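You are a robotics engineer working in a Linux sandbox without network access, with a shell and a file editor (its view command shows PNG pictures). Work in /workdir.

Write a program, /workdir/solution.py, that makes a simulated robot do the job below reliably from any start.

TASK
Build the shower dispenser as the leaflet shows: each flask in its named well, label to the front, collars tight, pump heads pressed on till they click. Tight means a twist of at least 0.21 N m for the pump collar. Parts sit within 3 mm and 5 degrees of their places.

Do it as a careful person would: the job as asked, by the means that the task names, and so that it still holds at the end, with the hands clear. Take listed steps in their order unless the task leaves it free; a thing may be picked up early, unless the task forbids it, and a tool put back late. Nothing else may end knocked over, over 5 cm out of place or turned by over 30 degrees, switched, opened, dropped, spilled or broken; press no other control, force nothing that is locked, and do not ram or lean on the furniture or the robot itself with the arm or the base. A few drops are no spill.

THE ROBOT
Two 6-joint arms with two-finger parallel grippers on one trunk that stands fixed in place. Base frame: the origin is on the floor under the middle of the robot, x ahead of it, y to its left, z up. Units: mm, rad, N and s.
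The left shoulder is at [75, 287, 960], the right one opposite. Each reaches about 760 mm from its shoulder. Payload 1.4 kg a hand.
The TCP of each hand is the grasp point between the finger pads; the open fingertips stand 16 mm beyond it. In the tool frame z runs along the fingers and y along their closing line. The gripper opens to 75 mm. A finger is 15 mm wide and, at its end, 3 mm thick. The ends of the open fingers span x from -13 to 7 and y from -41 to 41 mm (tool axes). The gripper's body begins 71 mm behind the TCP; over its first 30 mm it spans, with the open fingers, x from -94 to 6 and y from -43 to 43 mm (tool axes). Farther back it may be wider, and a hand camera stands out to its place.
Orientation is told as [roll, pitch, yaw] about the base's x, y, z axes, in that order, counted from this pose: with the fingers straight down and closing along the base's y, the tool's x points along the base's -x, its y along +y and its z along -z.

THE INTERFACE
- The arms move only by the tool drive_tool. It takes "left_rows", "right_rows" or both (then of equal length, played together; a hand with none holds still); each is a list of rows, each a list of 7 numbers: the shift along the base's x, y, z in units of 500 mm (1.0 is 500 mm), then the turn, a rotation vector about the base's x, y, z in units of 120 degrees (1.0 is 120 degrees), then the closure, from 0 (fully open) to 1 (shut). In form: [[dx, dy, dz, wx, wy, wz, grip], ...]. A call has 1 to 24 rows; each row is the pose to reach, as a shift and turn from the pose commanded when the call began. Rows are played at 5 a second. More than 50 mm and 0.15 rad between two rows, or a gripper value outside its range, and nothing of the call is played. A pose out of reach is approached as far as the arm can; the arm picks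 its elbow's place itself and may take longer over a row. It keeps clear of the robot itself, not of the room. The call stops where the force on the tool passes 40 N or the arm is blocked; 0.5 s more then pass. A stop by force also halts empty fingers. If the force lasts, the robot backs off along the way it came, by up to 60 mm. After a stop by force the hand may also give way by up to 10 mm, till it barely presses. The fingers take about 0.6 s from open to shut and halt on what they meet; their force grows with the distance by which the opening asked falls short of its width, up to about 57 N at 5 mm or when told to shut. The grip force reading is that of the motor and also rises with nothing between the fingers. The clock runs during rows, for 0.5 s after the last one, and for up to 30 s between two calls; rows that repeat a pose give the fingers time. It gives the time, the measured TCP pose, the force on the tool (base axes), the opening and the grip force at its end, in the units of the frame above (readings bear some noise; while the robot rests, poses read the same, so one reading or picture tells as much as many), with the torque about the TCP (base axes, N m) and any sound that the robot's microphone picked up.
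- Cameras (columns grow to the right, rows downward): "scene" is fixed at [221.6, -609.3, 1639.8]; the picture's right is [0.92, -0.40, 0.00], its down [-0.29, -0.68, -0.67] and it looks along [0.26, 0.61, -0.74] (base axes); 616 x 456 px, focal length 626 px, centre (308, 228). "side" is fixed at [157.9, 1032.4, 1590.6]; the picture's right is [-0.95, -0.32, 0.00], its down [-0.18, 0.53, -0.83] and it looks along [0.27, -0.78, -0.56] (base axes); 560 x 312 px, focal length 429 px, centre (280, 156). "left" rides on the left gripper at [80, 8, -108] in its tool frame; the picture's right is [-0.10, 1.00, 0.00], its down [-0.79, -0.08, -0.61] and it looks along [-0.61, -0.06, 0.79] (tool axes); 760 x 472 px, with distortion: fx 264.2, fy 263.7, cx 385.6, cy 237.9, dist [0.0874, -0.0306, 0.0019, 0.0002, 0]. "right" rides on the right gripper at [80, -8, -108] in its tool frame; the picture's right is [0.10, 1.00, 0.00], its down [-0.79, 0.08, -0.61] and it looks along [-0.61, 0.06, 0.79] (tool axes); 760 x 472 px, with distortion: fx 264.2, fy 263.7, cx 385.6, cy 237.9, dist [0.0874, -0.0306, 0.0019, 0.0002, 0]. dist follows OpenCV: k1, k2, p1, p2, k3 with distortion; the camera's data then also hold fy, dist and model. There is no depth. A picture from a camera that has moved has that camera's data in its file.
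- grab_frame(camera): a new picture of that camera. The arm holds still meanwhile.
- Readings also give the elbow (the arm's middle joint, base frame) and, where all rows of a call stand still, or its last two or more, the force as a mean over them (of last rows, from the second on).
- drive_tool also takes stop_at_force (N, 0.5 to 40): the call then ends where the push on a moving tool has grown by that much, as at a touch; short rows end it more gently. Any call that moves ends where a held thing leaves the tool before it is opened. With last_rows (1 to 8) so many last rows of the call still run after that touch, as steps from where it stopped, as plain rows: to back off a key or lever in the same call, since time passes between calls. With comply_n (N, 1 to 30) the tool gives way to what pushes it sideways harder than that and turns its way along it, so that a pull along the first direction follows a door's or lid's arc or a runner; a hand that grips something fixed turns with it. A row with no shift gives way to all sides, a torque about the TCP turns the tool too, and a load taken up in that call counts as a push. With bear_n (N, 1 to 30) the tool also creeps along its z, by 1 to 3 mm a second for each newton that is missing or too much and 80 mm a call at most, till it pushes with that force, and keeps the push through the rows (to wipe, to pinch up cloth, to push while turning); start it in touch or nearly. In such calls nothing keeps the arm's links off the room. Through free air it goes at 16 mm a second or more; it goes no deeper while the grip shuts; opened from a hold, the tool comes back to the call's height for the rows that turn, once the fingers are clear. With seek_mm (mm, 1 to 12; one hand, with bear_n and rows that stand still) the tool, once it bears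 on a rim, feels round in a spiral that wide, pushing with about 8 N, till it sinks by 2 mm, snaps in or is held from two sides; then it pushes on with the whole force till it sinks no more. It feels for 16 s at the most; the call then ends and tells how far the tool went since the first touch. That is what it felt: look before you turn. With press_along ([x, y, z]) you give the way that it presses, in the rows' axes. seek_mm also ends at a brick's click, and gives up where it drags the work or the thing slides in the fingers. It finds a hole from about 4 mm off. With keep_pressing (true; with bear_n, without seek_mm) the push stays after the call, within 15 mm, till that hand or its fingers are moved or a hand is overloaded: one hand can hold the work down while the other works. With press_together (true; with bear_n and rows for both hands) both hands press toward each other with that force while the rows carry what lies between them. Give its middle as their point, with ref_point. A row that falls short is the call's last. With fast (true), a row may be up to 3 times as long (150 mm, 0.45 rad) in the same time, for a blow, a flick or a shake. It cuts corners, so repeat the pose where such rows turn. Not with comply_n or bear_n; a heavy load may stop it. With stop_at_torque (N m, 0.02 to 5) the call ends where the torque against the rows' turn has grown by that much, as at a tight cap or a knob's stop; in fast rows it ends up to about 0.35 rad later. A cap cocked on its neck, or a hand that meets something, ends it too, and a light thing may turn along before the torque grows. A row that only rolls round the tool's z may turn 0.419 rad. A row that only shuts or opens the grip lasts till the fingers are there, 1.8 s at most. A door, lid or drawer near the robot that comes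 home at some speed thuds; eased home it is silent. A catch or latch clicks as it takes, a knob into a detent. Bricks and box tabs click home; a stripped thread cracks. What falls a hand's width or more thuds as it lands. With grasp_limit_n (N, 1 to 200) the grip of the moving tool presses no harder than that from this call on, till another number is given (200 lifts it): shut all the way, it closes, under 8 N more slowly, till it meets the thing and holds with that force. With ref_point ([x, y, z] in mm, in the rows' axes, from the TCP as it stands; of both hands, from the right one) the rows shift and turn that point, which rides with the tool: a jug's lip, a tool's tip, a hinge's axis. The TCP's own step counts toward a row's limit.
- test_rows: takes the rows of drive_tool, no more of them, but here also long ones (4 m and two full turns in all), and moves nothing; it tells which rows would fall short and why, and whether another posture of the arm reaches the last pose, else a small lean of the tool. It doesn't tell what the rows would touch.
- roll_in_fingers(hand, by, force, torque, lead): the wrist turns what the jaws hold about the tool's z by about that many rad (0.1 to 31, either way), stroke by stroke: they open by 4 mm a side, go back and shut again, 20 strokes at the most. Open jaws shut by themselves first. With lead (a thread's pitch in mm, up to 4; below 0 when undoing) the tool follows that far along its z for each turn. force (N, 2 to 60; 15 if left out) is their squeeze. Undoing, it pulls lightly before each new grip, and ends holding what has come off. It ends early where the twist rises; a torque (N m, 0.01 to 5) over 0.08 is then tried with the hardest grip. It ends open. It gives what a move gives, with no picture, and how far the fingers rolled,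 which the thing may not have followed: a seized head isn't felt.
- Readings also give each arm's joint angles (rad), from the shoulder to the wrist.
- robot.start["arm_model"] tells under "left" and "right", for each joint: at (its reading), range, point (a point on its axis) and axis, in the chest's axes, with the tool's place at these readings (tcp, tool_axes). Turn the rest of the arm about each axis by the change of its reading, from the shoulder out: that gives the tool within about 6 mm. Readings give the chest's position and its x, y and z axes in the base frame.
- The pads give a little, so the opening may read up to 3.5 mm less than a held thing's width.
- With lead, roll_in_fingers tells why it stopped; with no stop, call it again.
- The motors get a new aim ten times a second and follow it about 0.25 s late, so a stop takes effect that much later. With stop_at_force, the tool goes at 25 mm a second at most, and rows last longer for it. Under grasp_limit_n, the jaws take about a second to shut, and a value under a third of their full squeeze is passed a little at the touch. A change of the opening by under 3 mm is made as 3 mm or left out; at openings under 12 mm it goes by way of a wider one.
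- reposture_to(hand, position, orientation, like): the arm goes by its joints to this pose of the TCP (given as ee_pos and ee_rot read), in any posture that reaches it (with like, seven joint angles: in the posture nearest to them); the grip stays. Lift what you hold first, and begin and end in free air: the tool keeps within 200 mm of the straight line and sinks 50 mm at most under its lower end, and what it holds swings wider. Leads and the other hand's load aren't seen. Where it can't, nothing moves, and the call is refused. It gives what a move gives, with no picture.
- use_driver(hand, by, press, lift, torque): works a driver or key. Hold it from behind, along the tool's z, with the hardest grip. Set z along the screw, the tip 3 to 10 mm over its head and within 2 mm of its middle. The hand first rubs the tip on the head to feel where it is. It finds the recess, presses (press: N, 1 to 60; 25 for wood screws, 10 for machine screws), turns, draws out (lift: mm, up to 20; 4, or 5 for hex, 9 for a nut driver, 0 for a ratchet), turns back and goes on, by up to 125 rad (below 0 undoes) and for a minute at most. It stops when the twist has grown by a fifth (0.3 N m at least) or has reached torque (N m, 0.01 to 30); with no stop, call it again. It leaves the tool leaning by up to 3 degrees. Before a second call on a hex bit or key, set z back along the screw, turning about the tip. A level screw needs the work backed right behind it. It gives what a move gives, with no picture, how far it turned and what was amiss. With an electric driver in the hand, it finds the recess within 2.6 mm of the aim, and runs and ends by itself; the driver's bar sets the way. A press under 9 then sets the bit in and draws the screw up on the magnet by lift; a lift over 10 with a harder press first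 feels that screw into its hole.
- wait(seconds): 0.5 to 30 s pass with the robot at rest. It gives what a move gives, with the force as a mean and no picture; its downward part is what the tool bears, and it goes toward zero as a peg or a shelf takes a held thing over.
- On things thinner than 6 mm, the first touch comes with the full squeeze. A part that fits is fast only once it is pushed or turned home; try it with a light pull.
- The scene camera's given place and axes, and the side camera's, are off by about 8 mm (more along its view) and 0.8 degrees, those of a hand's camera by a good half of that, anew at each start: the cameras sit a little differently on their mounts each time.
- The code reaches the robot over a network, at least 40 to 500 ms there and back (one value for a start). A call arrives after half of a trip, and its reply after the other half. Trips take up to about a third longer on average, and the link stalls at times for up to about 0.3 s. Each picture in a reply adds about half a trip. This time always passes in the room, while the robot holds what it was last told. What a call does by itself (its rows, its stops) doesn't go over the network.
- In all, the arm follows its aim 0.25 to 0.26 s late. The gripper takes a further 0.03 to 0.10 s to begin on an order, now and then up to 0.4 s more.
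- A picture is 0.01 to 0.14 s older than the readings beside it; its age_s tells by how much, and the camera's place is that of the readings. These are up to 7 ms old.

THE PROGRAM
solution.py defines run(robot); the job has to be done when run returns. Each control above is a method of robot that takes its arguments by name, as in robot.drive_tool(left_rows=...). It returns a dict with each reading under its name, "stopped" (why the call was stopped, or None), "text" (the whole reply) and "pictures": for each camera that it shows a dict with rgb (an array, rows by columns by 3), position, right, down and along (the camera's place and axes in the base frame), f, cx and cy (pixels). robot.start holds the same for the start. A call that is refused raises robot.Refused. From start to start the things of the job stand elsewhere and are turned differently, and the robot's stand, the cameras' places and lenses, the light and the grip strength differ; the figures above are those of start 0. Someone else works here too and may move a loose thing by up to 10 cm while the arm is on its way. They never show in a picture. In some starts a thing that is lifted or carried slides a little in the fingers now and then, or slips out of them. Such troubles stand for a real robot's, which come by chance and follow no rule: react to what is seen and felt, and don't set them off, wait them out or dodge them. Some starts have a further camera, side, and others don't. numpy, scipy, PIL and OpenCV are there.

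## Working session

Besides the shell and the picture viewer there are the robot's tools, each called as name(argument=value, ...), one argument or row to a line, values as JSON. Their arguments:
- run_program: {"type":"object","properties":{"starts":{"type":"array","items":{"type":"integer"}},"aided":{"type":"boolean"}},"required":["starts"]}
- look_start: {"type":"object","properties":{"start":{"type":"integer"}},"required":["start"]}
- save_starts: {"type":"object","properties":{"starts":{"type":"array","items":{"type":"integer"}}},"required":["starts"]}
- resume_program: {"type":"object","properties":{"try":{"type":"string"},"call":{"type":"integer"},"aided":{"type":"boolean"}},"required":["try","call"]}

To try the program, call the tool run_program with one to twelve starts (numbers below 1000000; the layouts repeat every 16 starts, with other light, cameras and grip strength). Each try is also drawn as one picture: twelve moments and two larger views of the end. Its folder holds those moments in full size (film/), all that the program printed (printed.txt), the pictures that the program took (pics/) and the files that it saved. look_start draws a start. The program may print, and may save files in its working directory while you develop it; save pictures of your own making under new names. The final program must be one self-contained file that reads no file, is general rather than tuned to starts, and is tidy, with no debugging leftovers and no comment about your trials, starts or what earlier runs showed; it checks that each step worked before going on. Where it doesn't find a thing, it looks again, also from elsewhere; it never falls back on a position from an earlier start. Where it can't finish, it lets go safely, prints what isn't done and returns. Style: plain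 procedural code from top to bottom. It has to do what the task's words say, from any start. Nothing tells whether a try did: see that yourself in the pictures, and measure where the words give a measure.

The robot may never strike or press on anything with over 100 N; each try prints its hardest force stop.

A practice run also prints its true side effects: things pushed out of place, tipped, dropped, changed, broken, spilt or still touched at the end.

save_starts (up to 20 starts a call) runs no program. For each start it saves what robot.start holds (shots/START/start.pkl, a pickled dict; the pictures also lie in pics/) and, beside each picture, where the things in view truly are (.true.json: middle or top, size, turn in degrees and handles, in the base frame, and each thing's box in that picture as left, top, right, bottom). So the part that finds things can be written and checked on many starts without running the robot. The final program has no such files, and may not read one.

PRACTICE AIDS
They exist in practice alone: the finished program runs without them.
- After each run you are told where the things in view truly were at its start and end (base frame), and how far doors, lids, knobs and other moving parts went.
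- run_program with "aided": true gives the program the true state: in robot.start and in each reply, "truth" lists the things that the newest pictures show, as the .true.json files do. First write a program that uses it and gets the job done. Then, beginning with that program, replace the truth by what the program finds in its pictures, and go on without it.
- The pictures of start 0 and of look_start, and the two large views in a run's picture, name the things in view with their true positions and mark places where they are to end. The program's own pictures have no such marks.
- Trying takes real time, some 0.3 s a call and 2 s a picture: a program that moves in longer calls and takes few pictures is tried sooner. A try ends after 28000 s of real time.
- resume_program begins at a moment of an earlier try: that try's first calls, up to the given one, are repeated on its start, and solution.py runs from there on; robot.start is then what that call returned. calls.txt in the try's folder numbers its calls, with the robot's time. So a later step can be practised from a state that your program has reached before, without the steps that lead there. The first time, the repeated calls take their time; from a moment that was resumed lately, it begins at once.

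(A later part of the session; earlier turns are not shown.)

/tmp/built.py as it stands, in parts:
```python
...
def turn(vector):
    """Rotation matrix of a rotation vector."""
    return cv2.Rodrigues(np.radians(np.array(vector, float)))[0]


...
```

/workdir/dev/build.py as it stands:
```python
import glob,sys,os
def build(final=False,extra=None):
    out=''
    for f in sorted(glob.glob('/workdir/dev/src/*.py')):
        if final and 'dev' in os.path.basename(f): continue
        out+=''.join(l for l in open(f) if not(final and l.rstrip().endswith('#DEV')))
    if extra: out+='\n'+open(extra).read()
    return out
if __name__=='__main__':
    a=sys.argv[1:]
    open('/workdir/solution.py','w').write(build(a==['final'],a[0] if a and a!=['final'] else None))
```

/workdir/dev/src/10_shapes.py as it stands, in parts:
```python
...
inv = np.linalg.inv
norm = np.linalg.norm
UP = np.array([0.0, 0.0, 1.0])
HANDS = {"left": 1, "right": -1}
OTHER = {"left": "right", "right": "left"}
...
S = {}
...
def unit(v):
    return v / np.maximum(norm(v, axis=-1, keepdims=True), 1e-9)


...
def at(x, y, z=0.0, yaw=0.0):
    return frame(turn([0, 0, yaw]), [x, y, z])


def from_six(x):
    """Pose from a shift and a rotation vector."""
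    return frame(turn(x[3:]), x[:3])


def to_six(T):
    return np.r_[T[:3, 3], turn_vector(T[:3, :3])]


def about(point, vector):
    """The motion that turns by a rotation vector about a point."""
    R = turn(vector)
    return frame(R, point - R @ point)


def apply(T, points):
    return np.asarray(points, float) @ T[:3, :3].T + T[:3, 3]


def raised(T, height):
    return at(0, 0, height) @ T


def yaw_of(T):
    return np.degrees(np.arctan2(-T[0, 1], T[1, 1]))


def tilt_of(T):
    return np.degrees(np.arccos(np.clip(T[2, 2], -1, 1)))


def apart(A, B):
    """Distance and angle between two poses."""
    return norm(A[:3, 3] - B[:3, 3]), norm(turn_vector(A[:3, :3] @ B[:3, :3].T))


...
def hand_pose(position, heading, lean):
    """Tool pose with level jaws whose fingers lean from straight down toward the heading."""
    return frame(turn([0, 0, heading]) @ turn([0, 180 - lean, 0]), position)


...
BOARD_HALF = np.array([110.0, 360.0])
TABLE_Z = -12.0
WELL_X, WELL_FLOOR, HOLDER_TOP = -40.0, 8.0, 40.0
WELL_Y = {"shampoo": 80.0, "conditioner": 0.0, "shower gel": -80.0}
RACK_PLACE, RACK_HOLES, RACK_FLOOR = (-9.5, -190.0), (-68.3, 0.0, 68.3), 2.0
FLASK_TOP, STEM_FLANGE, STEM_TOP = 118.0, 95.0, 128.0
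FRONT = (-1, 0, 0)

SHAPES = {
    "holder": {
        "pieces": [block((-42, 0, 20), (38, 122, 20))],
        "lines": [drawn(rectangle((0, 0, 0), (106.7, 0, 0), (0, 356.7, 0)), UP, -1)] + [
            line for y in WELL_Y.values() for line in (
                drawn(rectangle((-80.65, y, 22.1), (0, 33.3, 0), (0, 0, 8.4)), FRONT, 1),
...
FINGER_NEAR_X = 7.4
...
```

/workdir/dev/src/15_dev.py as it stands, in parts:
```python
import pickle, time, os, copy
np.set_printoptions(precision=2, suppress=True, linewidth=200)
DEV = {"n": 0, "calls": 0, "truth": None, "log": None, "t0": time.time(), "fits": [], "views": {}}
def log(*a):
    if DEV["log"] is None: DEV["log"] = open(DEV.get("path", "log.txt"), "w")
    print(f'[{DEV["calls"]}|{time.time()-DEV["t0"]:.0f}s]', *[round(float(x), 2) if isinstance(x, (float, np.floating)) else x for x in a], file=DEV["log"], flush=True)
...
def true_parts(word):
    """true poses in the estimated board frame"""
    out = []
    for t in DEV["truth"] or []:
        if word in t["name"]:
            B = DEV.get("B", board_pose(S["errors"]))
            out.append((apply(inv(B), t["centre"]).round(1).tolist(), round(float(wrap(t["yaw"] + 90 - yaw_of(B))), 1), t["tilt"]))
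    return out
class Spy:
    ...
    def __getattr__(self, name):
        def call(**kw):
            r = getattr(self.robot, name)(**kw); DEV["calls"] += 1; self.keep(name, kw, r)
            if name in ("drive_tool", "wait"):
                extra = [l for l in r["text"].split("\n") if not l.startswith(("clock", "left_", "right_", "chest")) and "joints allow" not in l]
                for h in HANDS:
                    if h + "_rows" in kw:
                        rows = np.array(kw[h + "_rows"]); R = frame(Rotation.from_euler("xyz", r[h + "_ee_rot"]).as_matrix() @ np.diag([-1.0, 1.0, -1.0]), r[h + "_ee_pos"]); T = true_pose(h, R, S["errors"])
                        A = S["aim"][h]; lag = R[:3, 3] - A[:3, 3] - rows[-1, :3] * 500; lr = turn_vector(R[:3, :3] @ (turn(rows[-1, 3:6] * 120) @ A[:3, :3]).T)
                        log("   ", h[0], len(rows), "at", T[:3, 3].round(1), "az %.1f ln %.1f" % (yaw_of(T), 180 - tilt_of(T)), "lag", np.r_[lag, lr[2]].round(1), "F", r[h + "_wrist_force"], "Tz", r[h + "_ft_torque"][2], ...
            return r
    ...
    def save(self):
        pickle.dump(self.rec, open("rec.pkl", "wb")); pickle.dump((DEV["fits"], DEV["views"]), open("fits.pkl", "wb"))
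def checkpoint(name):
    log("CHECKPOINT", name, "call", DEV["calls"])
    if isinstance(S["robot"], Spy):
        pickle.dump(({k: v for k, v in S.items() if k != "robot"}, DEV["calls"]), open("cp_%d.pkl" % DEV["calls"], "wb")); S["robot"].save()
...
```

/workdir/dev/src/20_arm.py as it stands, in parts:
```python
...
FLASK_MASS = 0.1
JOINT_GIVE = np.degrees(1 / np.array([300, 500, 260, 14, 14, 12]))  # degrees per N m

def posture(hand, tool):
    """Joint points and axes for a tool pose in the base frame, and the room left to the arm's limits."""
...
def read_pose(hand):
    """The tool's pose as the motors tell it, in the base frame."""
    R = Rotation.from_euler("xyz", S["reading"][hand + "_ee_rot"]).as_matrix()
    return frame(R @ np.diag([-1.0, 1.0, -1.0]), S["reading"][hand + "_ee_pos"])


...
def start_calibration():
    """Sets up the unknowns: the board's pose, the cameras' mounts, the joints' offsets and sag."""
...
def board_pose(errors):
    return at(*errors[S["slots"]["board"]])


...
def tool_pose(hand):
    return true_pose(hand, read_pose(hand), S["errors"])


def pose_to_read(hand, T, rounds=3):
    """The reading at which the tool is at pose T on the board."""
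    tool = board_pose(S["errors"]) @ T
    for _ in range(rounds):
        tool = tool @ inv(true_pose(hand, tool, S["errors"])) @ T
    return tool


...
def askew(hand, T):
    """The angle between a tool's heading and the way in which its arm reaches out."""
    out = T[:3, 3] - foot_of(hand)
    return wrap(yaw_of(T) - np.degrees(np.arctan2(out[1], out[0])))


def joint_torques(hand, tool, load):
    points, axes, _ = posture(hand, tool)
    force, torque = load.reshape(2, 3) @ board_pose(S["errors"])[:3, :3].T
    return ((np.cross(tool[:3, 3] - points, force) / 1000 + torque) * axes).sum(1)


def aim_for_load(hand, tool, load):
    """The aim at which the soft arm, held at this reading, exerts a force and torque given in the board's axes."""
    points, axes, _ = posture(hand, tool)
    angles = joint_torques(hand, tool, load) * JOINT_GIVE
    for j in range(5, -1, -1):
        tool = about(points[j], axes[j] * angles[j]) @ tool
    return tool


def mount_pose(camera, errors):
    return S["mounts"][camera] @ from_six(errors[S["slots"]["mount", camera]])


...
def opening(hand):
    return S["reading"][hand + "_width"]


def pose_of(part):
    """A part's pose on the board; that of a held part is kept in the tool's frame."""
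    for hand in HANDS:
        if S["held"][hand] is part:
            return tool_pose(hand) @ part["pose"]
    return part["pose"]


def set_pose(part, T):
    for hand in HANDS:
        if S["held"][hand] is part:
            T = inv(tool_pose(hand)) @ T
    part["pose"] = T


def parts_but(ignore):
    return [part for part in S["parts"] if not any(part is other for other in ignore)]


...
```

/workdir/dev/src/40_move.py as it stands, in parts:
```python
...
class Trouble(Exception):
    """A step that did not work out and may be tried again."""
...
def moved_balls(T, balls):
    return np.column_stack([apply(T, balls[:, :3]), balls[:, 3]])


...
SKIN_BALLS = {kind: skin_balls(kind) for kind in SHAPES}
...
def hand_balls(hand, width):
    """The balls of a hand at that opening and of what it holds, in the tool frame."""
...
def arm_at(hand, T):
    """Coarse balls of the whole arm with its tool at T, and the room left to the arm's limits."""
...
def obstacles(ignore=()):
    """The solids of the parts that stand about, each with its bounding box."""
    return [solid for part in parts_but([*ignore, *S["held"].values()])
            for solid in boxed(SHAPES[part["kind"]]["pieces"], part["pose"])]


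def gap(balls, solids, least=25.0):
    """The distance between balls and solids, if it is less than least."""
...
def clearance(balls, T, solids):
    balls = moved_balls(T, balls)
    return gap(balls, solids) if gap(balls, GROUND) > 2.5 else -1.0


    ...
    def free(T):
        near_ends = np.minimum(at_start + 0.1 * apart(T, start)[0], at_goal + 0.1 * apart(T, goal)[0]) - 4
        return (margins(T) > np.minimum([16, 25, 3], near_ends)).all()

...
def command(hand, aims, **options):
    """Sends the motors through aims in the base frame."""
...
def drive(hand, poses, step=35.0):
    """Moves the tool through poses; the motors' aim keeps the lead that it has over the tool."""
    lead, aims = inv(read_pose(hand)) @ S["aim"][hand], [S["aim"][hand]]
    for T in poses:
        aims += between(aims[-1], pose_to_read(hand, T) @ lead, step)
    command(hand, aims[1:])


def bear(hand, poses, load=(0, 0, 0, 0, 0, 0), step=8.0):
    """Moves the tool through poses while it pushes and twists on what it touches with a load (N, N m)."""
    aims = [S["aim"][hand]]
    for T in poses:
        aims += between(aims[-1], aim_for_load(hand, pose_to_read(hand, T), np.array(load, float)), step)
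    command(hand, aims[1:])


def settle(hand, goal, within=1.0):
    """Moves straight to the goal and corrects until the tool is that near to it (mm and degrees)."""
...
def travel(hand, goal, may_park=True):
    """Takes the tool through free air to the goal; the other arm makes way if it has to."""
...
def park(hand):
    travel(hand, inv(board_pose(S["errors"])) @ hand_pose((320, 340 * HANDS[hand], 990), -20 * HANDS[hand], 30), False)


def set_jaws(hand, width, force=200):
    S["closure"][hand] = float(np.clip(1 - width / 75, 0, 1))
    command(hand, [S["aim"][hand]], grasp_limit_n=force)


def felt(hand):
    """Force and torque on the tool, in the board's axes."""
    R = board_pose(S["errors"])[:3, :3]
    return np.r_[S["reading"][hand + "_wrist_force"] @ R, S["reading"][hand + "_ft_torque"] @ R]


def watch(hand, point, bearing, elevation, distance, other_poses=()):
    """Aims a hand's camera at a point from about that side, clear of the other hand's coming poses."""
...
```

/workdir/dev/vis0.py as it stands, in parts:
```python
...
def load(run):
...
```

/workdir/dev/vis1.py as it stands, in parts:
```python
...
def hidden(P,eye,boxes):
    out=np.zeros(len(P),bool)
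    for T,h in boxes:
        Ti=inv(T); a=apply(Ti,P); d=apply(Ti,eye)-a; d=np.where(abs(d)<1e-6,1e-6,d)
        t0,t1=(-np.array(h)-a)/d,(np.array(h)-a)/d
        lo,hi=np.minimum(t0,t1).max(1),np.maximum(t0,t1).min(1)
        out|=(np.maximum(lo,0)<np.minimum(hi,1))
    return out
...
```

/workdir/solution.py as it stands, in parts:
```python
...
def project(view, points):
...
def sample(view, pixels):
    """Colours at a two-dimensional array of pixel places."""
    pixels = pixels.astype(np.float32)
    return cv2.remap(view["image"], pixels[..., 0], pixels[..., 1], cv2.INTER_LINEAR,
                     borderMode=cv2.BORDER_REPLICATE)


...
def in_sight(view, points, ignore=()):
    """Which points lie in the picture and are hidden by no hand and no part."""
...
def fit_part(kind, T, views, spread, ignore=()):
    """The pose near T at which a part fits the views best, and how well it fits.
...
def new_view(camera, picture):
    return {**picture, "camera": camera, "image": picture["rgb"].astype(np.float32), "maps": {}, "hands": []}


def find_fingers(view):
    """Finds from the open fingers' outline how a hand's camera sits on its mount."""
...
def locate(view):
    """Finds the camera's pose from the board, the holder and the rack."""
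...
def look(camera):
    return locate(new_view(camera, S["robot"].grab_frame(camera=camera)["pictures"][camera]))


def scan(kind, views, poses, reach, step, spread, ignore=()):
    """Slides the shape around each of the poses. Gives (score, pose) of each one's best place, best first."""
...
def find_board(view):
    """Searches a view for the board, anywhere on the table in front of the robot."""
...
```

View /workdir/v/a.png

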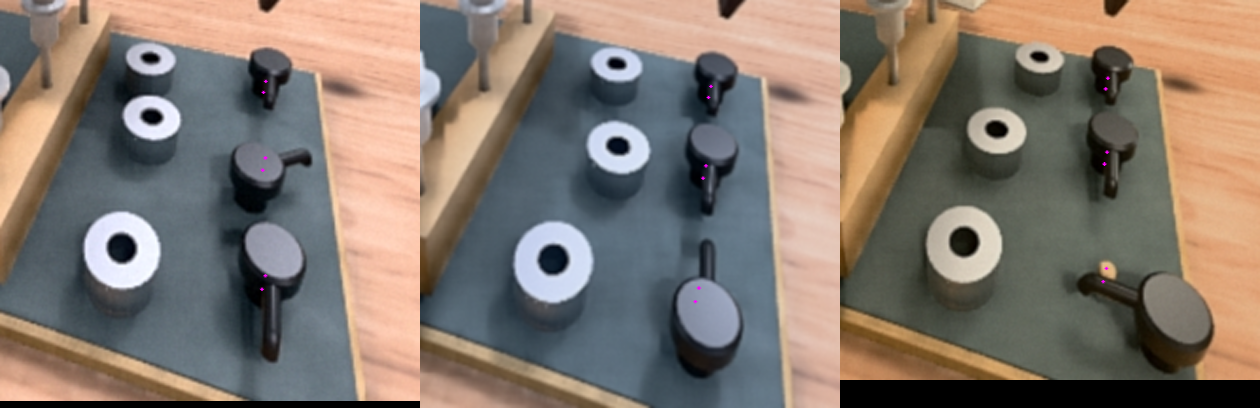

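```bash
cd /workdir/dev; cp -r src /workdir/dev/src_old1; python3 - <<'E'
import re
def sub(f,a,b):
    s=open('src/'+f).read(); assert s.count(a)==1,(f,a,s.count(a)); open('src/'+f,'w').write(s.replace(a,b))
sub('20_arm.py','JOINT_GIVE = np.degrees(1 / np.array([300, 500, 260, 14, 14, 12]))  # degrees per N m','JOINT_GIVE = np.array([0.22, 0.145, 0.41, 4.3, 4.1, 4.8])  # degrees per N m')
sub('10_shapes.py','FLASK_TOP, STEM_FLANGE, STEM_TOP = 118.0, 95.0, 128.0\n','FLASK_TOP, STEM_FLANGE, STEM_TOP = 118.0, 95.0, 128.0\nTHREAD_START, THREAD_END, THREAD_PITCH = 119.0, 110.0, 3.0\n')
sub('40_move.py','''def bear(hand, poses, load=(0, 0, 0, 0, 0, 0), step=8.0):''','''def bear(hand, poses, force=(0, 0, 0), step=8.0, **options):''')
sub('40_move.py','''    """Moves the tool through poses while it pushes and twists on what it touches with a load (N, N m)."""''','''    """Moves the tool through poses while it pushes on what it touches with a force."""''')
sub('40_move.py','''np.array(load, float)), step)
    command(hand, aims[1:])''','''force), step)
    command(hand, aims[1:], **options)''')
s=open('src/20_arm.py').read()
a=s.index('def joint_torques'); b=s.index('def mount_pose')
s=s[:a]+'''def aim_for_force(hand, tool, force):
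    """The aim at which the soft arm, held at this reading, exerts a force given in the board's axes."""
    points, axes, _ = posture(hand, tool)
    torques = (np.cross(tool[:3, 3] - points, board_pose(S["errors"])[:3, :3] @ force) * axes).sum(1) / 1000
    for j in range(5, -1, -1):
        tool = about(points[j], axes[j] * torques[j] * JOINT_GIVE[j]) @ tool
    return tool


'''+s[b:]
open('src/20_arm.py','w').write(s)
sub('40_move.py','aim_for_load','aim_for_force')
sub('15_dev.py','''if name in ("drive_tool", "wait"):''','''if name not in ("drive_tool", "wait") and r["text"] != "taken": log("TEXT", r["text"][-300:])
            if name in ("drive_tool", "wait"):''')
sub('15_dev.py','''                for h in HANDS:
''','''                extra += [l for l in r["text"].split("\\n") if l.startswith(("left_", "right_")) and not re.match(r"\\w+_(ee_|wrist_f|mean f|ft_t|width|grasp_f|joint a|elbow)", l)]
                for h in HANDS:
''')
sub('15_dev.py','import pickle, time, os, copy','import pickle, time, os, copy, re')
E
cat > src/50_find.py <<'E'


# ---------------------------------------------------------------- finding the parts

SUPPLY = {"left": {"kinds": ("flask",), "middle": (-20, 250, 60), "bearing": 0, "distance": 330},
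          "right": {"kinds": ("stem", "head", "collar"), "middle": (-10, -275, 30), "bearing": 10, "distance": 300}}
YAWS = {"flask": range(0, 90, 15), "collar": [0], "head": range(0, 360, 30)}
# Logarithms of red and of blue over green.
TINTS = {"shampoo": (0.35, -1.3), "conditioner": (0.05, -0.1), "shower gel": (-0.55, -0.3)}
NAME_HEIGHT = 60.5


def of_kind(kind):
    return [part for part in S["parts"] if part["kind"] == kind]


def loose(kind):
    return [part for part in parts_but(S["held"].values()) if part["kind"] == kind and "well" not in part]


def built(name, kind):
    """The part of that kind that has been set into the named well, or None."""
    return next((part for part in of_kind(kind) if part.get("well") == name), None)


def ground_at(x, y):
    return 0.0 if (np.abs([x, y]) < BOARD_HALF).all() else TABLE_Z


def standing(shift, yaw):
    """The spread of a part that stands upright on a known level."""
    return [shift, shift, 0.1, 0.1, 0.1, yaw]


def in_fingers(part, slide):
    """The spread of a held part, which may slide and swing between the pads."""
    P = part["pose"]
    motions = np.diag([slide, 0.7, slide, 0.7, 1.5 * slide, 0.7])
    rows = [to_six(inv(P) @ from_six(0.01 * motion) @ P) * 100 for motion in motions]
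    return np.array(rows + [[0, 0, 0, 0, 0, 4 if part["kind"] == "head" else 0]])


def fixed_views():
    return [view for camera in S["mounts"] if camera not in HANDS for view in [look(camera)] if view["located"]]


def face_rows(view, flask, face, heights):
    """The mean colours of level strips on a flask's face, and the pixels per mm there; 0 if it is hidden."""
    T = pose_of(flask) @ at(0, 0, 0, 90 * face)
    points = apply(T, [[(-24.6, y, z) for y in range(-12, 13)] for z in heights])
    pixels = project(view, points)
    facing = unit(view["pose"][:3, 3] - points.mean((0, 1))) @ T[:3, :3] @ FRONT
    if facing < 0.2 or not in_sight(view, points[::3, ::6].reshape(-1, 3), [flask]).all():
        return None, 0.0
    along, upward = unit(pixels[0, -1] - pixels[0, 0]), pixels[-1, 12] - pixels[0, 12]
    return sample(view, pixels).mean(1), abs(along[0] * upward[1] - along[1] * upward[0]) / np.ptp(heights)


def read_label(flask, views):
    """Weighs up which face bears the line with the name, and makes that the flask's front."""
    for view, face in itertools.product(views, range(4)):
        colours, scale = face_rows(view, flask, face, NAME_HEIGHT + np.arange(-7.5, 7.6, 0.5))
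        if scale > 0.25:
            light = np.log(ndimage.gaussian_filter1d(colours.sum(1), 1.5) + 10)
            ink = (np.minimum(light[:-22], light[22:]) - light[11:-11]).max()
            expected = 0.16 * min(scale, 0.8) ** 2
            flask["ink"][face] += min(scale, 1.2) ** 3 * np.clip(ink / expected - 0.5, -0.5, 1.0)
            log("  ink", flask.get("name"), view["camera"], view.get("n"), face, scale, round(float(ink), 3), round(float(expected), 3))  #DEV
    front = flask["ink"].argmax()
    flask["ink"], flask["pose"] = np.roll(flask["ink"], -front), flask["pose"] @ at(0, 0, 0, 90 * front)


def front_known(part):
    return part["kind"] != "flask" or part["ink"][0] > 0.08


def name_by_colour(flask, views):
    """The name, among those not given yet, that suits the colour of a flask's body; None if that is hidden."""
    rows = [face_rows(view, flask, face, np.arange(z, z + 7)) for view in views for face in range(4) for z in (15, 32)]
    colours = [colours for colours, scale in rows if scale]
    if not colours:
        return None
    red, green, blue = np.log(np.vstack(colours) + 5).T
    tint = np.median([red - green, blue - green], axis=1)
    log("  tint", tint)  #DEV
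    names = [name for name in TINTS if all(other.get("name") != name for other in of_kind("flask"))]
    return min(names, key=lambda name: norm((tint - TINTS[name]) * [1, 0.6]))


def refit(part, views, spread, least=0.3):
    """Corrects a part's pose from the views. Tells whether it is there."""
    T, match = fit_part(part["kind"], pose_of(part), views, spread, [part])
    if match >= least:
        set_pose(part, T)
        if part["kind"] == "flask":
            read_label(part, views)
    return match >= least


def has_room(kind, T, least, ignore=()):
    return gap(moved_balls(T, SKIN_BALLS[kind]), obstacles(ignore)) > least


def search(kind, views, centre, reach):
    """Adds the parts of a kind that stand within reach of a place and aren't known yet."""
    line = np.arange(25 - reach, reach, 50)
    poses = [at(x, y, ground_at(x, y), yaw) for x in centre[0] + line for y in centre[1] + line for yaw in YAWS[kind]]
    tried, fits = [], []
    for score, T in scan(kind, views, poses, 27, 3, 4):
        if len(tried) < 14 and all(apart(T, other)[0] > 10 for other in tried) and has_room(kind, T, -5):
            tried.append(T)
            DEV["quiet"] = True  #DEV
            T, match = fit_part(kind, at(*T[:2, 3], ground_at(*T[:2, 3]), yaw_of(T)), views, standing(4, 15))
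            DEV["quiet"] = False  #DEV
            fits.append((T, (score + match) / 2))
    log("search", kind, [(*T[:2, 3].round(1).tolist(), round(float(yaw_of(T))), round(float(m), 2)) for T, m in sorted(fits, key=lambda r: -r[1])[:5]])  #DEV
    for T, match in sorted(fits, key=lambda result: -result[1]):
        if match > 0.36 and len(of_kind(kind)) < 3 and has_room(kind, T, -3):
            S["parts"].append({"kind": kind, "pose": T})


def search_rack(views):
    refit(S["rack"], views, [2, 0.1, 0.1, 0.1, 0.1, 0.1])
    for x in RACK_HOLES:
        stem = {"kind": "stem", "pose": S["rack"]["pose"] @ at(x, 0, RACK_FLOOR)}
        if len(of_kind("stem")) < 3 and has_room("stem", stem["pose"], 0, [S["rack"]]):
            if refit(stem, views, standing(1, 0.1)):
                S["parts"].append(stem)


def take_stock(hand):
    """Makes sure where the loose parts on a hand's side are, looking from several places if need be."""
    supply = SUPPLY[hand]
    for swing, elevation, reach in ((0, 42, 150), (-40, 40, 200), (40, 40, 200), (0, 65, 250)):
        watch(hand, np.array(supply["middle"]), supply["bearing"] + swing, elevation, supply["distance"])
        views = [look(hand), *fixed_views()]
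        for kind in supply["kinds"]:
            S["parts"] = parts_but([part for part in loose(kind) if not refit(part, views, standing(1.5, 2), 0.33)])
        for kind in supply["kinds"]:
            if kind == "stem":
                search_rack(views)
            elif len(of_kind(kind)) < 3:
                search(kind, views, supply["middle"], reach)
        for flask in [flask for flask in of_kind("flask") if "name" not in flask]:
            flask.update(name=name_by_colour(flask, views), ink=np.zeros(4))
            read_label(flask, views)
            if flask["name"] is None:
                S["parts"] = parts_but([flask])
        log("STOCK", [(p.get("name", p["kind"]), *p["pose"][:2, 3].round().tolist(), round(yaw_of(p["pose"])), p.get("ink", "")) for kind in supply["kinds"] for p in loose(kind)])  #DEV
        missing = [kind for kind in supply["kinds"] if len(of_kind(kind)) < 3]
        if not missing:
            return
    raise Trouble(f"a {missing[0]} is nowhere to be seen")
E
cat > src/60_handle.py <<'E'


# ---------------------------------------------------------------- picking up and setting in

# tips: how far beyond the part's axis and how high the fingertips' lowest corners lie;
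# approach: the last, straight way along the fingers; seat: the height at which the part comes to
# rest when it is set in; stages: the heights above that at which it is checked on its way down.
HANDLING = {
    "flask": {"hand": "left", "tips": (10, 60), "approach": 70, "squeeze": 35, "headings": range(0, 360, 90),
              "seat": WELL_FLOOR, "stages": (37, 22, 0)},
    "stem": {"hand": "right", "tips": (2, 101), "approach": 50, "squeeze": 25, "headings": range(-90, 91, 15),
             "seat": WELL_FLOOR + FLASK_TOP - STEM_FLANGE, "stages": (100, 80, 30, 12, 0)},
    "collar": {"hand": "right", "tips": (3, 5), "approach": 50, "squeeze": 30, "headings": range(-90, 91, 15),
               "seat": THREAD_START, "stages": (44, 24, 11, 0)},
    "head": {"hand": "right", "tips": (3, 10), "approach": 50, "squeeze": 200,
             "headings": [side + aside for side in (0, 180) for aside in (0, -15, 15, -30, 30)],
             "seat": 154.0, "stages": (9, 0)},
}
ROUND = ("stem", "collar")
HOVER = 7.0
LIFT = 50.0
FREE_SPOTS = {"left": [(-60, 250), (-60, 195), (-60, 305), (10, 200), (10, 300)],
              "right": [(-60, -270), (0, -270), (50, -270)]}


def seat_of(name, kind):
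    """The pose in which a part comes to rest in the named well or on what stands in it."""
    flask = built(name, "flask")
    if flask is None:
        return at(WELL_X, WELL_Y[name], HANDLING[kind]["seat"])
    neck = apply(flask["pose"], (0, 0, FLASK_TOP))[:2] - [WELL_X, WELL_Y[name]]
    return at(*[WELL_X, WELL_Y[name]] + np.clip(neck, -1, 1), HANDLING[kind]["seat"], yaw_of(flask["pose"]) / 2)


def grip_pose(kind, heading, lean):
    """The tool's pose in the frame of the part that it grips."""
    beyond, height = HANDLING[kind]["tips"]
    return at(0, 0, 0, heading) @ hand_pose((beyond, 0, height), 0, lean) @ at(-FINGER_NEAR_X, 0, -16)


def ease(hand, kind, T, lift, spare, solids):
    """How comfortably the hand, open by spare mm more than the part, comes to T and lifts from there."""
    approach = HANDLING[kind]["approach"]
    poses = [raised(T, lift), T, T @ at(0, 0, -approach), T @ at(0, 0, -approach / 2)]
    room = 99.0
    for pose in poses[:3]:
        room = min(room, posture(hand, pose_to_read(hand, pose, 1))[2])
        if room < 5:
            return -np.inf
    balls = hand_balls(hand, SHAPES[kind]["width"] + spare)
    clear = min(clearance(balls, pose, solids) for pose in poses)
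    return min(room, 40) / 4 + min(clear, 12) - abs(askew(hand, T)) / 30 if clear > 2.5 else -np.inf


def choose_grip(hand, part, seat):
    """The best grip by which to move a part to a seat: its ease, and the tool's poses at both ends."""
    kind, solids = part["kind"], obstacles([part])
    handling, best = HANDLING[kind], (-np.inf, None, None)
    here = at(*part["pose"][:3, 3], 0 if kind in ROUND else yaw_of(part["pose"]))
    for lean in range(20, 71, 5):
        grips = [grip_pose(kind, heading, lean) for heading in handling["headings"]]
        taking = np.array([ease(hand, kind, here @ grip, LIFT, 18, solids) for grip in grips])
        leaving = np.array([ease(hand, kind, seat @ grip, handling["stages"][0] + HOVER, 12, solids) for grip in grips])
        i, j = (taking.argmax(), leaving.argmax()) if kind in ROUND else [(taking + leaving).argmax()] * 2
        if taking[i] + leaving[j] - lean / 10 > best[0]:
            best = taking[i] + leaving[j] - lean / 10, here @ grips[i], seat @ grips[j]
    return best


def draw_back(hand, kind):
    bear(hand, [tool_pose(hand) @ at(0, 0, -HANDLING[kind]["approach"])], step=12)


def take_hold(hand, part, tool):
    """Brings the tool to that pose at a part, following the part by sight, and grips it."""
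    kind = part["kind"]
    grip, width = inv(part["pose"]) @ tool, SHAPES[kind]["width"]
    back = at(0, 0, -HANDLING[kind]["approach"])
    log("TAKE", part.get("name", kind), hand, round(yaw_of(tool)), round(180 - tilt_of(tool)))  #DEV
    travel(hand, tool @ back)
    set_jaws(hand, width + 18)
    if not refit(part, [look(hand)], standing(0.5 if kind == "stem" else 3, 0.1 if kind in ROUND else 4)):
        raise Trouble(f"the {kind} is no longer at its place")
    settle(hand, part["pose"] @ grip @ back, 5)
    settle(hand, part["pose"] @ grip @ at(0, 0, -8), 2.5)
    if refit(part, [look(hand)], standing(0.5 if kind == "stem" else 2, 0.1 if kind in ROUND else 3)):
        settle(hand, part["pose"] @ grip, 1.3)
        set_jaws(hand, 0, HANDLING[kind]["squeeze"])
        if -4 < opening(hand) - width < 2:
            return
        set_jaws(hand, width + 18)
    draw_back(hand, kind)
    raise Trouble(f"the {kind} is not between the fingers")


def pick_up(hand, part, seat, take, leave):
    take_hold(hand, part, take)
    if part["kind"] in ROUND:
        part["pose"] = at(*part["pose"][:3, 3], yaw_of(take) - yaw_of(leave) + yaw_of(seat))
    S["held"][hand] = part
    set_pose(part, part["pose"])
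    bear(hand, [raised(tool_pose(hand), LIFT)])


def check_held(hand, cameras, slide=3):
    """Finds out how the held part sits in the fingers."""
    part, views = S["held"][hand], [look(camera) for camera in cameras]
    if opening(hand) < 3:
        raise Trouble(f"the {part['kind']} slipped out of the fingers")
    if not refit(part, views, in_fingers(part, slide)) and not refit(part, views, in_fingers(part, 9), 0.25):
        raise Trouble(f"the {part['kind']} can't be made out in the fingers")


def lower(hand, seat, heights):
    """Lowers the held part onto its seat in stages. Gives the height that is left where it comes to rest."""
    part = S["held"][hand]
    for height in heights:
        drive(hand, [raised(seat, height) @ inv(part["pose"])], 6)
        if pose_of(part)[2, 3] > seat[2, 3] + height + 3.5:
            break
    bear(hand, [tool_pose(hand)], -2 * UP)
    return pose_of(part)[2, 3] - seat[2, 3]


def let_go(hand):
    part = S["held"][hand]
    bear(hand, [tool_pose(hand)])
    part["pose"], S["held"][hand] = pose_of(part), None
    set_jaws(hand, SHAPES[part["kind"]]["width"] + 12)
    draw_back(hand, part["kind"])


def stand_down(hand, spot):
    """Stands the held part on the board."""
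    part = S["held"][hand]
    travel(hand, raised(spot, 15) @ inv(part["pose"]))
    check_held(hand, [hand])
    settle(hand, raised(spot, 8) @ inv(part["pose"]), 2)
    lower(hand, spot, [-1])
    let_go(hand)
    if not refit(part, [look(hand)], [3, 3, 2, 1, 1, 4]):
        raise Trouble(f"the {part['kind']} does not stand where it was put")


def turn_round(hand, part):
    """Stands a part with its front nearer to the robot, or in a freer place. Tells whether that could be done."""
    kind, yaw = part["kind"], yaw_of(part["pose"])
    for share in (1.0, 0.75, 0.5, 0.25):
        for x, y in FREE_SPOTS[hand]:
            spot = at(x, y, 0, yaw * (1 - share))
            if not has_room(kind, spot, 20, [part]):
                continue
            score, take, leave = choose_grip(hand, part, spot)
            if score > 0:
                log("TURN", kind, yaw, share, x, y, score)  #DEV
                pick_up(hand, part, spot, take, leave)
                stand_down(hand, spot)
                return True
    return False


def fetch(hand, kind):
    """Picks up a loose part in a grip by which it can be set in, and notes the well that it is bound for."""
    names = [name for name in sorted(WELL_Y, key=lambda name: HANDS[hand] * WELL_Y[name]) if not built(name, kind)]
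    for _ in range(5):
        for name in names if kind == "flask" else names[:1]:
            seat = seat_of(name, kind)
            options = [(*choose_grip(hand, part, seat), part) for part in loose(kind)
                       if part.get("name", name) == name and front_known(part)]
            score, take, leave, part = max(options, key=lambda option: option[0], default=(0, None, None, None))
            log("grip", name, kind, score)  #DEV
            if score > 0:
                S["bound for"] = name
                pick_up(hand, part, seat, take, leave)
                return
        if not any(turn_round(hand, part) for part in sorted(loose(kind), key=lambda part: part["pose"][0, 3])):
            break
    raise Trouble(f"no {kind} can be gripped so that it goes in")


def set_in(hand, name):
    """Carries the held part over its well, lines it up by sight from two sides and lowers it till it rests."""
    part, other = S["held"][hand], OTHER[hand]
    kind, stages = part["kind"], HANDLING[part["kind"]]["stages"]
    seat = seat_of(name, kind)

    def tool_at(height):
        return raised(seat, height) @ inv(part["pose"])

    watch(other, seat[:3, 3] + UP * (stages[0] + (0 if kind == "collar" else 15)),
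          yaw_of(tool_at(0)) + 80 * HANDS[hand], 25, 220,
          [tool_at(0), tool_at(stages[0] + HOVER), tool_at(0) @ at(0, 0, -HANDLING[kind]["approach"])])
    travel(hand, tool_at(stages[0] + HOVER))
    for _ in range(3):
        check_held(hand, [hand, other])
        if max(apart(tool_pose(hand), tool_at(stages[0] + HOVER))) < 5:
            break
        travel(hand, tool_at(stages[0] + HOVER))
    for nudge in ((0, 0), (0, 0), (-1.5, 0), (1.5, 0), (0, -1.5), (0, 1.5)):
        seat = at(*nudge) @ seat_of(name, kind)
        settle(hand, tool_at(stages[0]), 1.3)
        left = lower(hand, seat, stages[1:])
        if left > 2.5 or kind == "head":
            check_held(hand, [hand, other])
            left = pose_of(part)[2, 3] - seat[2, 3]
        log("LEFT", left, [t for t in true_parts(kind) if abs(t[0][1] - seat[1, 3]) < 40])  #DEV
        # A collar that rests on the stem's step drops over it as soon as it is free.
        if left < (8 if kind == "collar" else 3):
            return
        stages = [height for height in stages if height > left][-1:] or stages[:1]
        stages += [height for height in HANDLING[kind]["stages"] if height < stages[0]]
    drive(hand, [tool_at(HANDLING[kind]["stages"][0] + HOVER)], 8)
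    raise Trouble(f"the {kind} does not go in")


def sits_at(part, seat):
    """Looks with both hands whether a part that has been let go sits in its place."""
    kind = part["kind"]
    if not refit(part, [look("left"), look("right")], [1, 1, 3, 1, 1, 0.1 if kind in ROUND else 2], 0.25):
        return False
    deviation = inv(seat) @ part["pose"]
    log("SITS", kind, to_six(deviation), [t for t in true_parts(kind) if abs(t[0][1] - seat[1, 3]) < 40])  #DEV
    return (norm(deviation[:2, 3]) < 5 and deviation[2, 3] < {"collar": 8, "stem": 3}.get(kind, 1.5)
            and tilt_of(deviation) < 5 and (kind in ROUND or abs(yaw_of(deviation)) < 4) and front_known(part))
E
cat > src/70_screw.py <<'E'


# ---------------------------------------------------------------- screwing down and pressing on

TIGHT = 0.3  # N m, with a margin over what is asked
HEAD_HOME = 146.0


def choose_stroke(collar):
    """The hand, its lean and the widest range of headings through which it can turn the collar."""
    solids, here, choices = obstacles([collar]), at(*collar["pose"][:3, 3]), []
    for hand, lean in itertools.product(HANDS, range(15, 61, 5)):
        balls, first = hand_balls(hand, SHAPES["collar"]["width"] + 10), None
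        for heading in range(130, -131, -5):
            T = here @ grip_pose("collar", heading, lean)
            if arm_at(hand, T)[1] < 8 or clearance(balls, raised(T, THREAD_END - here[2, 3]), solids) < 6:
                first = None
                continue
            first = heading if first is None else min(first, heading + 120)
            choices.append((first - heading - 4 * lean - abs(askew(hand, T) + (first - heading) / 2) / 5,
                            hand, lean, first, heading))
    if not choices:
        raise Trouble("no hand can get at the collar")
    log("stroke", max(choices))  #DEV
    return max(choices)[1:]


def screw_down(name):
    """Turns a collar down stroke by stroke, following the thread, till the twist stops the hand."""
    collar, width = built(name, "collar"), SHAPES["collar"]["width"]
    hand, lean, first, last = choose_stroke(collar)
    squeeze = 25

    def tool_at(heading, sink=0.0):
        return at(WELL_X, WELL_Y[name], collar["pose"][2, 3] - sink) @ grip_pose("collar", heading, lean)

    def arc(start, end):
        return np.linspace(start, end, int(abs(end - start) / 6.7) + 2)[1:]

    park(OTHER[hand])
    travel(hand, tool_at(first) @ at(0, 0, -HANDLING["collar"]["approach"]))
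    set_jaws(hand, width + 10)
    look(hand)
    settle(hand, tool_at(first), 2.5)
    for _ in range(30):
        refit(collar, [look(hand)], [0.5, 0.5, 2, 0.1, 0.1, 0.1])
        height = collar["pose"][2, 3]
        log("STROKE", height, squeeze, [t for word in ("collar", "flask") for t in true_parts(word) if abs(t[0][1] - WELL_Y[name]) < 40])  #DEV
        settle(hand, tool_at(first), 1.6)
        set_jaws(hand, 0, squeeze)
        try:
            bear(hand, [tool_at(heading, (first - heading) / 360 * THREAD_PITCH) for heading in arc(first, last)],
                 -1.5 * UP, 30, stop_at_torque=TIGHT)
        except Trouble:
            log("STOP", S["reading"]["stopped"], felt(hand))  #DEV
            collar["fast"] = height < THREAD_END + 2.5
        turned = first - yaw_of(tool_pose(hand))
        collar["pose"] = raised(collar["pose"], -turned / 360 * THREAD_PITCH)
        set_jaws(hand, width + 10)
        if collar.get("fast"):
            S["aim"][hand] = read_pose(hand)
            break
        if height < THREAD_END + 0.5:
            squeeze = min(squeeze + 8, 50)
        bear(hand, [tool_at(heading) for heading in arc(first - turned, first)], step=30)
    draw_back(hand, "collar")
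    if not collar.get("fast"):
        raise Trouble("the collar does not get tight")


def press_home(hand, seat):
    """Presses the held head straight down, harder and harder, till it clicks."""
    goal, extra = seat @ inv(S["held"][hand]["pose"]), np.zeros(3)
    S["heard"] = ""
    for force in (8, 15, 21, 26, 29, 31):
        bear(hand, [goal] * 4, extra - force * UP)
        log("PRESS", force, extra, [t for t in true_parts("head") if abs(t[0][1] - seat[1, 3]) < 40])  #DEV
        if "click" in S["heard"]:
            break
        extra += np.clip(0.6 * (felt(hand)[:3] - force * UP), -3, 3)
    bear(hand, [goal], -2 * UP, 12)
E
cat > src/90_run.py <<'E'


# ---------------------------------------------------------------- the job

def get_ready(robot):
    """Finds the board and calibrates the cameras from the first pictures."""
    holder, rack = {"kind": "holder", "pose": np.eye(4)}, {"kind": "rack", "pose": at(*RACK_PLACE)}
    S.update(robot=robot, reading=robot.start, holder=holder, rack=rack, parts=[holder, rack], heard="",
             held=dict.fromkeys(HANDS), closure=dict.fromkeys(HANDS, 0.0), random=np.random.default_rng(0))
    S["aim"] = {hand: read_pose(hand) for hand in HANDS}
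    start_calibration()
    views = {camera: new_view(camera, picture) for camera, picture in robot.start["pictures"].items()}
    find_board(views["scene"])
    for hand in HANDS:
        find_fingers(views[hand])
    for camera in views:
        if camera != "scene":
            locate(views[camera])


def fit_one(kind):
    """Sets one more part of a kind into the dispenser."""
    hand = HANDLING[kind]["hand"]
    if not S["held"][hand]:
        fetch(hand, kind)
    part, name = S["held"][hand], S["bound for"]
    set_in(hand, name)
    seat = seat_of(name, kind)
    if kind == "head":
        seat = raised(seat, HEAD_HOME - seat[2, 3])
        press_home(hand, seat)
    let_go(hand)
    if not sits_at(part, seat):
        raise Trouble(f"the {name} {kind} does not sit right")
    part["well"] = name


def steps_left():
    """What is still to do, in the leaflet's order: (words, function, argument)."""
    steps = []
    for kind in HANDLING:
        steps += [(f"fit the {name} {kind}", fit_one, kind) for name in WELL_Y if not built(name, kind)]
        if kind == "collar":
            steps += [(f"tighten the {name} collar", screw_down, name) for name in WELL_Y
                      if not (built(name, kind) or {}).get("fast")]
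    return steps


def recover():
    """After a step has failed: frees the hands and finds out again where the loose parts are."""
    for hand in HANDS:
        part = S["held"][hand]
        if part and opening(hand) < 3:
            S["parts"], S["held"][hand] = parts_but([part]), None
            set_jaws(hand, 75)
    if not any(S["held"].values()):
        take_stock("left" if any(not built(name, "flask") for name in WELL_Y) else "right")


def build():
    failures = 0
    while steps_left():
        checkpoint(steps_left()[0][0])  #DEV
        try:
            if failures:
                recover()
            _, step, argument = steps_left()[0]
            step(argument)
            failures = 0
        except Trouble as trouble:
            log("TROUBLE", trouble)  #DEV
            failures += 1
            if failures == 3:
                raise


def run(robot):
    robot = Spy(robot)  #DEV
    try:
        get_ready(robot)
        for hand in HANDS:
            take_stock(hand)
        build()
    except Trouble as trouble:
        print(f"Stopped, as {trouble}. Not done: " + "; ".join(words for words, _, _ in steps_left()) + ".")
    finally:  #DEV
        robot.save()  #DEV
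    for hand in HANDS:
        park(hand)
    checkpoint("end")  #DEV
E
python3 build.py; python3 -c "import ast;ast.parse(open('/workdir/solution.py').read())"; cat t7.py t12.py
```

```text
from lib import *
import json
DEV['log']=open('/tmp/l.txt','w')
for s in range(16):
    d=pickle.load(open(f'/workdir/shots/{s}/start.pkl','rb')); init(d); t=time.time()
    V={c:new_view(c,p) for c,p in d['pictures'].items()}
    ok=find_board(V['scene']); b=[t for t in json.load(open(f'/workdir/shots/{s}/pics/000_scene.true.json'))['things'] if 'board' in t['name']][0]
    tb=np.array([*b['centre'][:2],752,b['yaw']+90]); e0=S['errors'][:4]-tb
    for h in HANDS: find_fingers(V[h])
    oks=[locate(V[c])['located'] for c in('side','left','right')]
    print(s,ok,e0,oks,S['errors'][:4]-tb,round(time.time()-t,1))
from lib import *
import glob
for run in sorted(glob.glob('../runs/006_*')):
  rec=pickle.load(open(run+'/rec.pkl','rb'))
  d=rec[0][2]; init(d); h='right'
  cmd=read_pose(h); D=[]; T0=None
  for k,(name,kw,r) in enumerate(rec):
    if name!='drive_tool': continue
    S['reading']=r
    row=np.array(kw[h+'_rows'][-1]); cmd=frame(turn(row[3:6]*120)@cmd[:3,:3],cmd[:3,3]+row[:3]*500)
    if row[6]<1 or h+'_mean force' not in r: continue
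    T=read_pose(h); pts,ax,_=posture(h,T)
    if T0 is None: T0=T
    J=np.vstack([np.cross(ax,T[:3,3]-pts).T/1000,ax.T])
    df=lambda A,B:np.linalg.solve(J,np.r_[(A[:3,3]-B[:3,3])/1000,np.radians(turn_vector(A[:3,:3]@B[:3,:3].T))])
    D.append(np.r_[df(T,cmd),J.T@np.r_[r[h+'_mean force'],r[h+'_ft_torque']],df(T0,T)])
  A=np.array(D)
  print(run[-7:],'kp',np.array([np.polyfit(A[:,j],A[:,6+j],1)[0] for j in range(6)]).round(1),'corr',np.array([np.corrcoef(A[:,j],A[:,6+j])[0,1] for j in range(6)]),'flex',np.degrees([np.polyfit(A[:,6+j],A[:,12+j],1)[0] for j in range(6)]))
```

```bash
cd /workdir/dev; cat > mock.py <<'E'
import build,sys,json
open('/tmp/built_m.py','w').write(build.build())
exec(compile(build.build(),'/tmp/built_m.py','exec'))
class Mock:
    Refused=RuntimeError
    def __init__(s,start): s.start=start; s.r={k:v for k,v in start.items() if k!='pictures'}; s.r['clock']=0
    def drive_tool(s,**kw):
        h='left' if 'left_rows' in kw else 'right'; rows=np.array(kw[h+'_rows']); A=S['aim'][h]
        st=np.diff(np.vstack([np.zeros(7),rows]),axis=0); assert (norm(st[:,:3],axis=1)*500<50).all() and (norm(st[:,3:6],axis=1)*120<8.59).all()
        R=turn(rows[-1,3:6]*120)@A[:3,:3]; r=dict(s.r); DEV['calls']+=1
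        r[h+'_ee_pos']=A[:3,3]+rows[-1,:3]*500; r[h+'_ee_rot']=Rotation.from_matrix(R@np.diag([-1,1,-1.])).as_euler('xyz')
        r['stopped']=None; r['text']=''; r['clock']+=len(rows)*.2+.9
        S['reading']=r; T=tool_pose(h); w=75*(1-rows[-1,6])
        if w==0:
            p=S['held'][h] or min(S['parts'][2:],key=lambda p:norm(apply(p['pose'],(0,0,HANDLING[p['kind']]['tips'][1]+15))-T[:3,3])); w=SHAPES[p['kind']]['width']-1
            if 'stop_at_torque' in kw and T[2,3]-grip_pose('collar',0,180-tilt_of(T))[2,3]<109.5: r['stopped']='torque'
        r[h+'_width']=w; s.r=r; return r
def look(c): DEV['pics']+=1; return {'located':True}
def refit(part,*a,**k):
    if not any(part is p for p in S['held'].values()):
        T=part['pose']; z=T[2,3]
        if abs(z)<8 and part['kind']!='stem': part['pose']=at(*T[:2,3],0,yaw_of(T))
    return True
def sits_at(part,seat): part['pose']=seat; return True
def press_home(hand,seat): pass
def checkpoint(n): log('STEP',n)
def take_stock(h): pass
def setup(s,rnd=None):
    d=pickle.load(open(f'/workdir/shots/{s}/start.pkl','rb')); robot=Mock(d); DEV.update(calls=0,pics=0)
    tr={}
    for c in d['pictures']:
        for t in json.load(open(f'/workdir/shots/{s}/pics/000_{c}.true.json'))['things']: tr[t['name'],tuple(t.get('centre',()))]=t
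    tr=list(tr.values())
    holder, rack = {"kind": "holder", "pose": np.eye(4)}, {"kind": "rack", "pose": at(*RACK_PLACE)}
    S.clear(); S.update(robot=robot, reading=robot.start, holder=holder, rack=rack, parts=[holder, rack], heard="",held=dict.fromkeys(HANDS), closure=dict.fromkeys(HANDS, 0.0), random=np.random.default_rng(0))
    S["aim"] = {hand: read_pose(hand) for hand in HANDS}; start_calibration()
    b=[t for t in tr if 'board' in t['name']][0]; S['errors'][:4]=[*b['centre'][:2],752,b['yaw']+90]; B=board_pose(S['errors'])
    if rnd:
        for h in HANDS: S['errors'][S['slots']['offset',h]]=rnd.normal(size=6)*[.8,.8,1.2,2,2,2]
    for t in tr:
        k=t['name'].split()[-1]
        if k in HANDLING:
            T=inv(B)@at(*t['centre'][:2],752+2*(k=='stem'),t['yaw']+90)@at(11.5*(k=='head'),0); p={'kind':k,'pose':T}
            if k=='flask': p.update(name=t['name'][:-6],ink=np.array([1.,0,0,0]))
            S['parts'].append(p)
    if rnd:
        for p in S['parts'][2:]:
            if p['kind']!='stem' and rnd.random()<.3:
                T=at(*rnd.uniform(-30,30,2))@p['pose']@at(0,0,0,rnd.uniform(-180,180))
                if has_room(p['kind'],T,8,[p]) and (abs(T[:2,3])<BOARD_HALF-15).all(): p['pose']=T
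    return robot
if __name__=='__main__':
    for a in sys.argv[1:]:
        s=int(a); DEV['log']=open(f'/tmp/mock{s}.txt','w'); t=time.time()
        robot=setup(s%16,np.random.default_rng(s) if s>15 else None)
        try:
            for h in HANDS: watch(h,np.array(SUPPLY[h]['middle']),SUPPLY[h]['bearing'],42,SUPPLY[h]['distance'])
            build(); res='ok'
            for h in HANDS: park(h)
        except Trouble as e: res='FAIL '+str(e)+' @ '+(steps_left() or [['end']])[0][0]
        L=open(f'/tmp/mock{s}.txt').read()
        print(s,res,len(S['parts']),'calls',DEV['calls'],'pics',DEV['pics'],'sim',round(robot.r['clock']),'cpu',round(time.time()-t),'turns',L.count('TURN'),'troubles',L.count('TROUBLE'),flush=True)
E
export OMP_NUM_THREADS=1 OPENBLAS_NUM_THREADS=1; (python3 mock.py 0 2 4 6 8 10 12 14 > /tmp/m1.txt 2>&1 & python3 mock.py 1 3 5 7 9 11 13 15 > /tmp/m2.txt 2>&1; wait); cat /tmp/m1.txt /tmp/m2.txt; grep -E "TAKE|stroke|TURN|TROUBLE" /tmp/mock13.txt | ./lg
```

```text
0 ok 14 calls 299 pics 81 sim 631 cpu 14 turns 0 troubles 0
2 FAIL no free way for the left hand @ tighten the conditioner collar 14 calls 183 pics 45 sim 353 cpu 11 turns 0 troubles 3
4 FAIL no free way for the left hand @ tighten the conditioner collar 14 calls 183 pics 45 sim 354 cpu 11 turns 0 troubles 3
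6 ok 14 calls 299 pics 81 sim 628 cpu 15 turns 0 troubles 0
8 FAIL no free way for the right hand @ tighten the shower gel collar 14 calls 219 pics 54 sim 452 cpu 13 turns 0 troubles 3
10 FAIL no free way for the left hand @ tighten the conditioner collar 14 calls 184 pics 45 sim 359 cpu 11 turns 0 troubles 3
12 FAIL no free way for the left hand @ tighten the conditioner collar 14 calls 183 pics 45 sim 353 cpu 11 turns 0 troubles 3
14 FAIL no free way for the left hand @ tighten the shampoo collar 14 calls 161 pics 40 sim 286 cpu 11 turns 1 troubles 3
1 ok 14 calls 307 pics 83 sim 637 cpu 14 turns 0 troubles 0
3 FAIL no free way for the left hand @ tighten the shower gel collar 14 calls 222 pics 55 sim 462 cpu 12 turns 0 troubles 3
5 FAIL no free way for the left hand @ tighten the shampoo collar 14 calls 148 pics 36 sim 260 cpu 10 turns 0 troubles 3
7 ok 14 calls 316 pics 86 sim 656 cpu 16 turns 1 troubles 0
9 FAIL no free way for the right hand @ tighten the shower gel collar 14 calls 233 pics 58 sim 481 cpu 13 turns 1 troubles 3
11 ok 14 calls 299 pics 81 sim 627 cpu 14 turns 0 troubles 0
13 FAIL no free way for the left hand @ tighten the shampoo collar 14 calls 162 pics 40 sim 286 cpu 12 turns 1 troubles 3
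15 ok 14 calls 302 pics 82 sim 638 cpu 14 turns 0 troubles 0
[2] TAKE shower gel left 0 45
[17] TAKE conditioner left 0 35
[32] TURN flask -168.0 1.0 -60 250 36.79
[32] TAKE shampoo left -78 20
[46] TAKE shampoo left 0 25
[61] TAKE stem right 15 50
[79] TAKE stem right 15 40
[96] TAKE stem right 15 30
[113] TAKE collar right 15 45
[129] TAKE collar right 15 35
[145] TAKE collar right 45 25
[161] stroke (np.float64(44.78362251672663),'left',15,30,-75)
[162] TROUBLE no free way for the left hand
[162] stroke (np.float64(44.78362251672663),'left',15,30,-75)
[162] TROUBLE no free way for the left hand
[162] stroke (np.float64(44.78362251672663),'left',15,30,-75)
[162] TROUBLE no free way for the left hand
```

```bash
cd /workdir/dev; cat > ed.py <<'E'
def sub(f,a,b):
    import glob
    f=glob.glob('/workdir/dev/src/'+f+'*')[0]
    s=open(f).read(); assert s.count(a)==1,(f,a,s.count(a)); open(f,'w').write(s.replace(a,b))
def redef(f,name,new):
    import glob,re
    f=glob.glob('/workdir/dev/src/'+f+'*')[0]
    s=open(f).read(); m=re.search(r'^def %s\(.*?(?=\n\n\n\S|\n\Z)'%name,s,re.S|re.M); assert m,name
    s=s[:m.start()]+new.strip('\n')+s[m.end():]
    open(f,'w').write(re.sub(r'\n{4,}','\n\n\n',s).rstrip('\n')+'\n')
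E
python3 - <<'E'
from ed import *
sub('70','arm_at(hand, T)[1] < 8','arm_at(hand, T)[1] < 13')
sub('70','''    park(OTHER[hand])
    travel(hand, tool_at(first) @ at(0, 0, -HANDLING["collar"]["approach"]))
    set_jaws(hand, width + 10)
    look(hand)
    settle(hand, tool_at(first), 2.5)
''','''    def swing_to(end):
        bear(hand, [tool_at(heading) for heading in arc(yaw_of(tool_pose(hand)), end)], step=30)

    ahead = np.clip(-askew(hand, tool_at(0)), last, first)
    outside = at(*turn([0, 0, ahead]) @ [-45, 0, 25]) @ tool_at(ahead)
    park(OTHER[hand])
    travel(hand, outside)
    set_jaws(hand, width + 10)
    look(hand)
    settle(hand, tool_at(ahead), 2.5)
    look(hand)
''')
sub('70','''    for _ in range(30):
        refit''','''    for _ in range(30):
        swing_to(first)
        refit''')
sub('70','''        bear(hand, [tool_at(heading) for heading in arc(first - turned, first)], step=30)
    draw_back(hand, "collar")
''','''    swing_to(ahead)
    bear(hand, [outside], step=12)
''')
E
export OMP_NUM_THREADS=1 OPENBLAS_NUM_THREADS=1; (python3 mock.py 0 2 4 6 8 10 12 14 `seq 16 2 46` > /tmp/m1.txt 2>&1 & python3 mock.py 1 3 5 7 9 11 13 15 `seq 17 2 47` > /tmp/m2.txt 2>&1; wait); cat /tmp/m1.txt /tmp/m2.txt | grep -v "ok.*troubles 0"; cat /tmp/m1.txt | head -3; grep -h stroke /tmp/mock{1,2,3,20,21}.txt | ./lg | sed 's/np.float64([0-9.-]*)//' | tr '\n' ' '
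```

```text
17 FAIL no free way for the left hand @ fit the conditioner flask 14 calls 28 pics 6 sim 61 cpu 2 turns 1 troubles 3
43 FAIL no free way for the left hand @ fit the shampoo flask 14 calls 44 pics 10 sim 94 cpu 4 turns 0 troubles 3
0 ok 14 calls 313 pics 86 sim 652 cpu 14 turns 0 troubles 0
2 ok 14 calls 308 pics 85 sim 642 cpu 15 turns 0 troubles 0
4 ok 14 calls 335 pics 93 sim 681 cpu 15 turns 2 troubles 0
[147] stroke (,'left',15,45,-75) [185] stroke (,'left',25,35,-85) [222] stroke (,'right',30,80,-15) [147] stroke (,'left',15,50,-70) [185] stroke (,'left',15,35,-75) [226] stroke (,'left',30,30,-85) [147] stroke (,'left',15,40,-80) [189] stroke (,'left',15,30,-90) [226] stroke (,'left',25,20,-95) [147] stroke (,'left',15,40,-80) [185] stroke (,'left',20,30,-90) [222] stroke (,'right',30,85,-20) [160] stroke (,'left',15,45,-75) [198] stroke (,'left',25,40,-80) [235] stroke (,'right',30,90,-15) 
```

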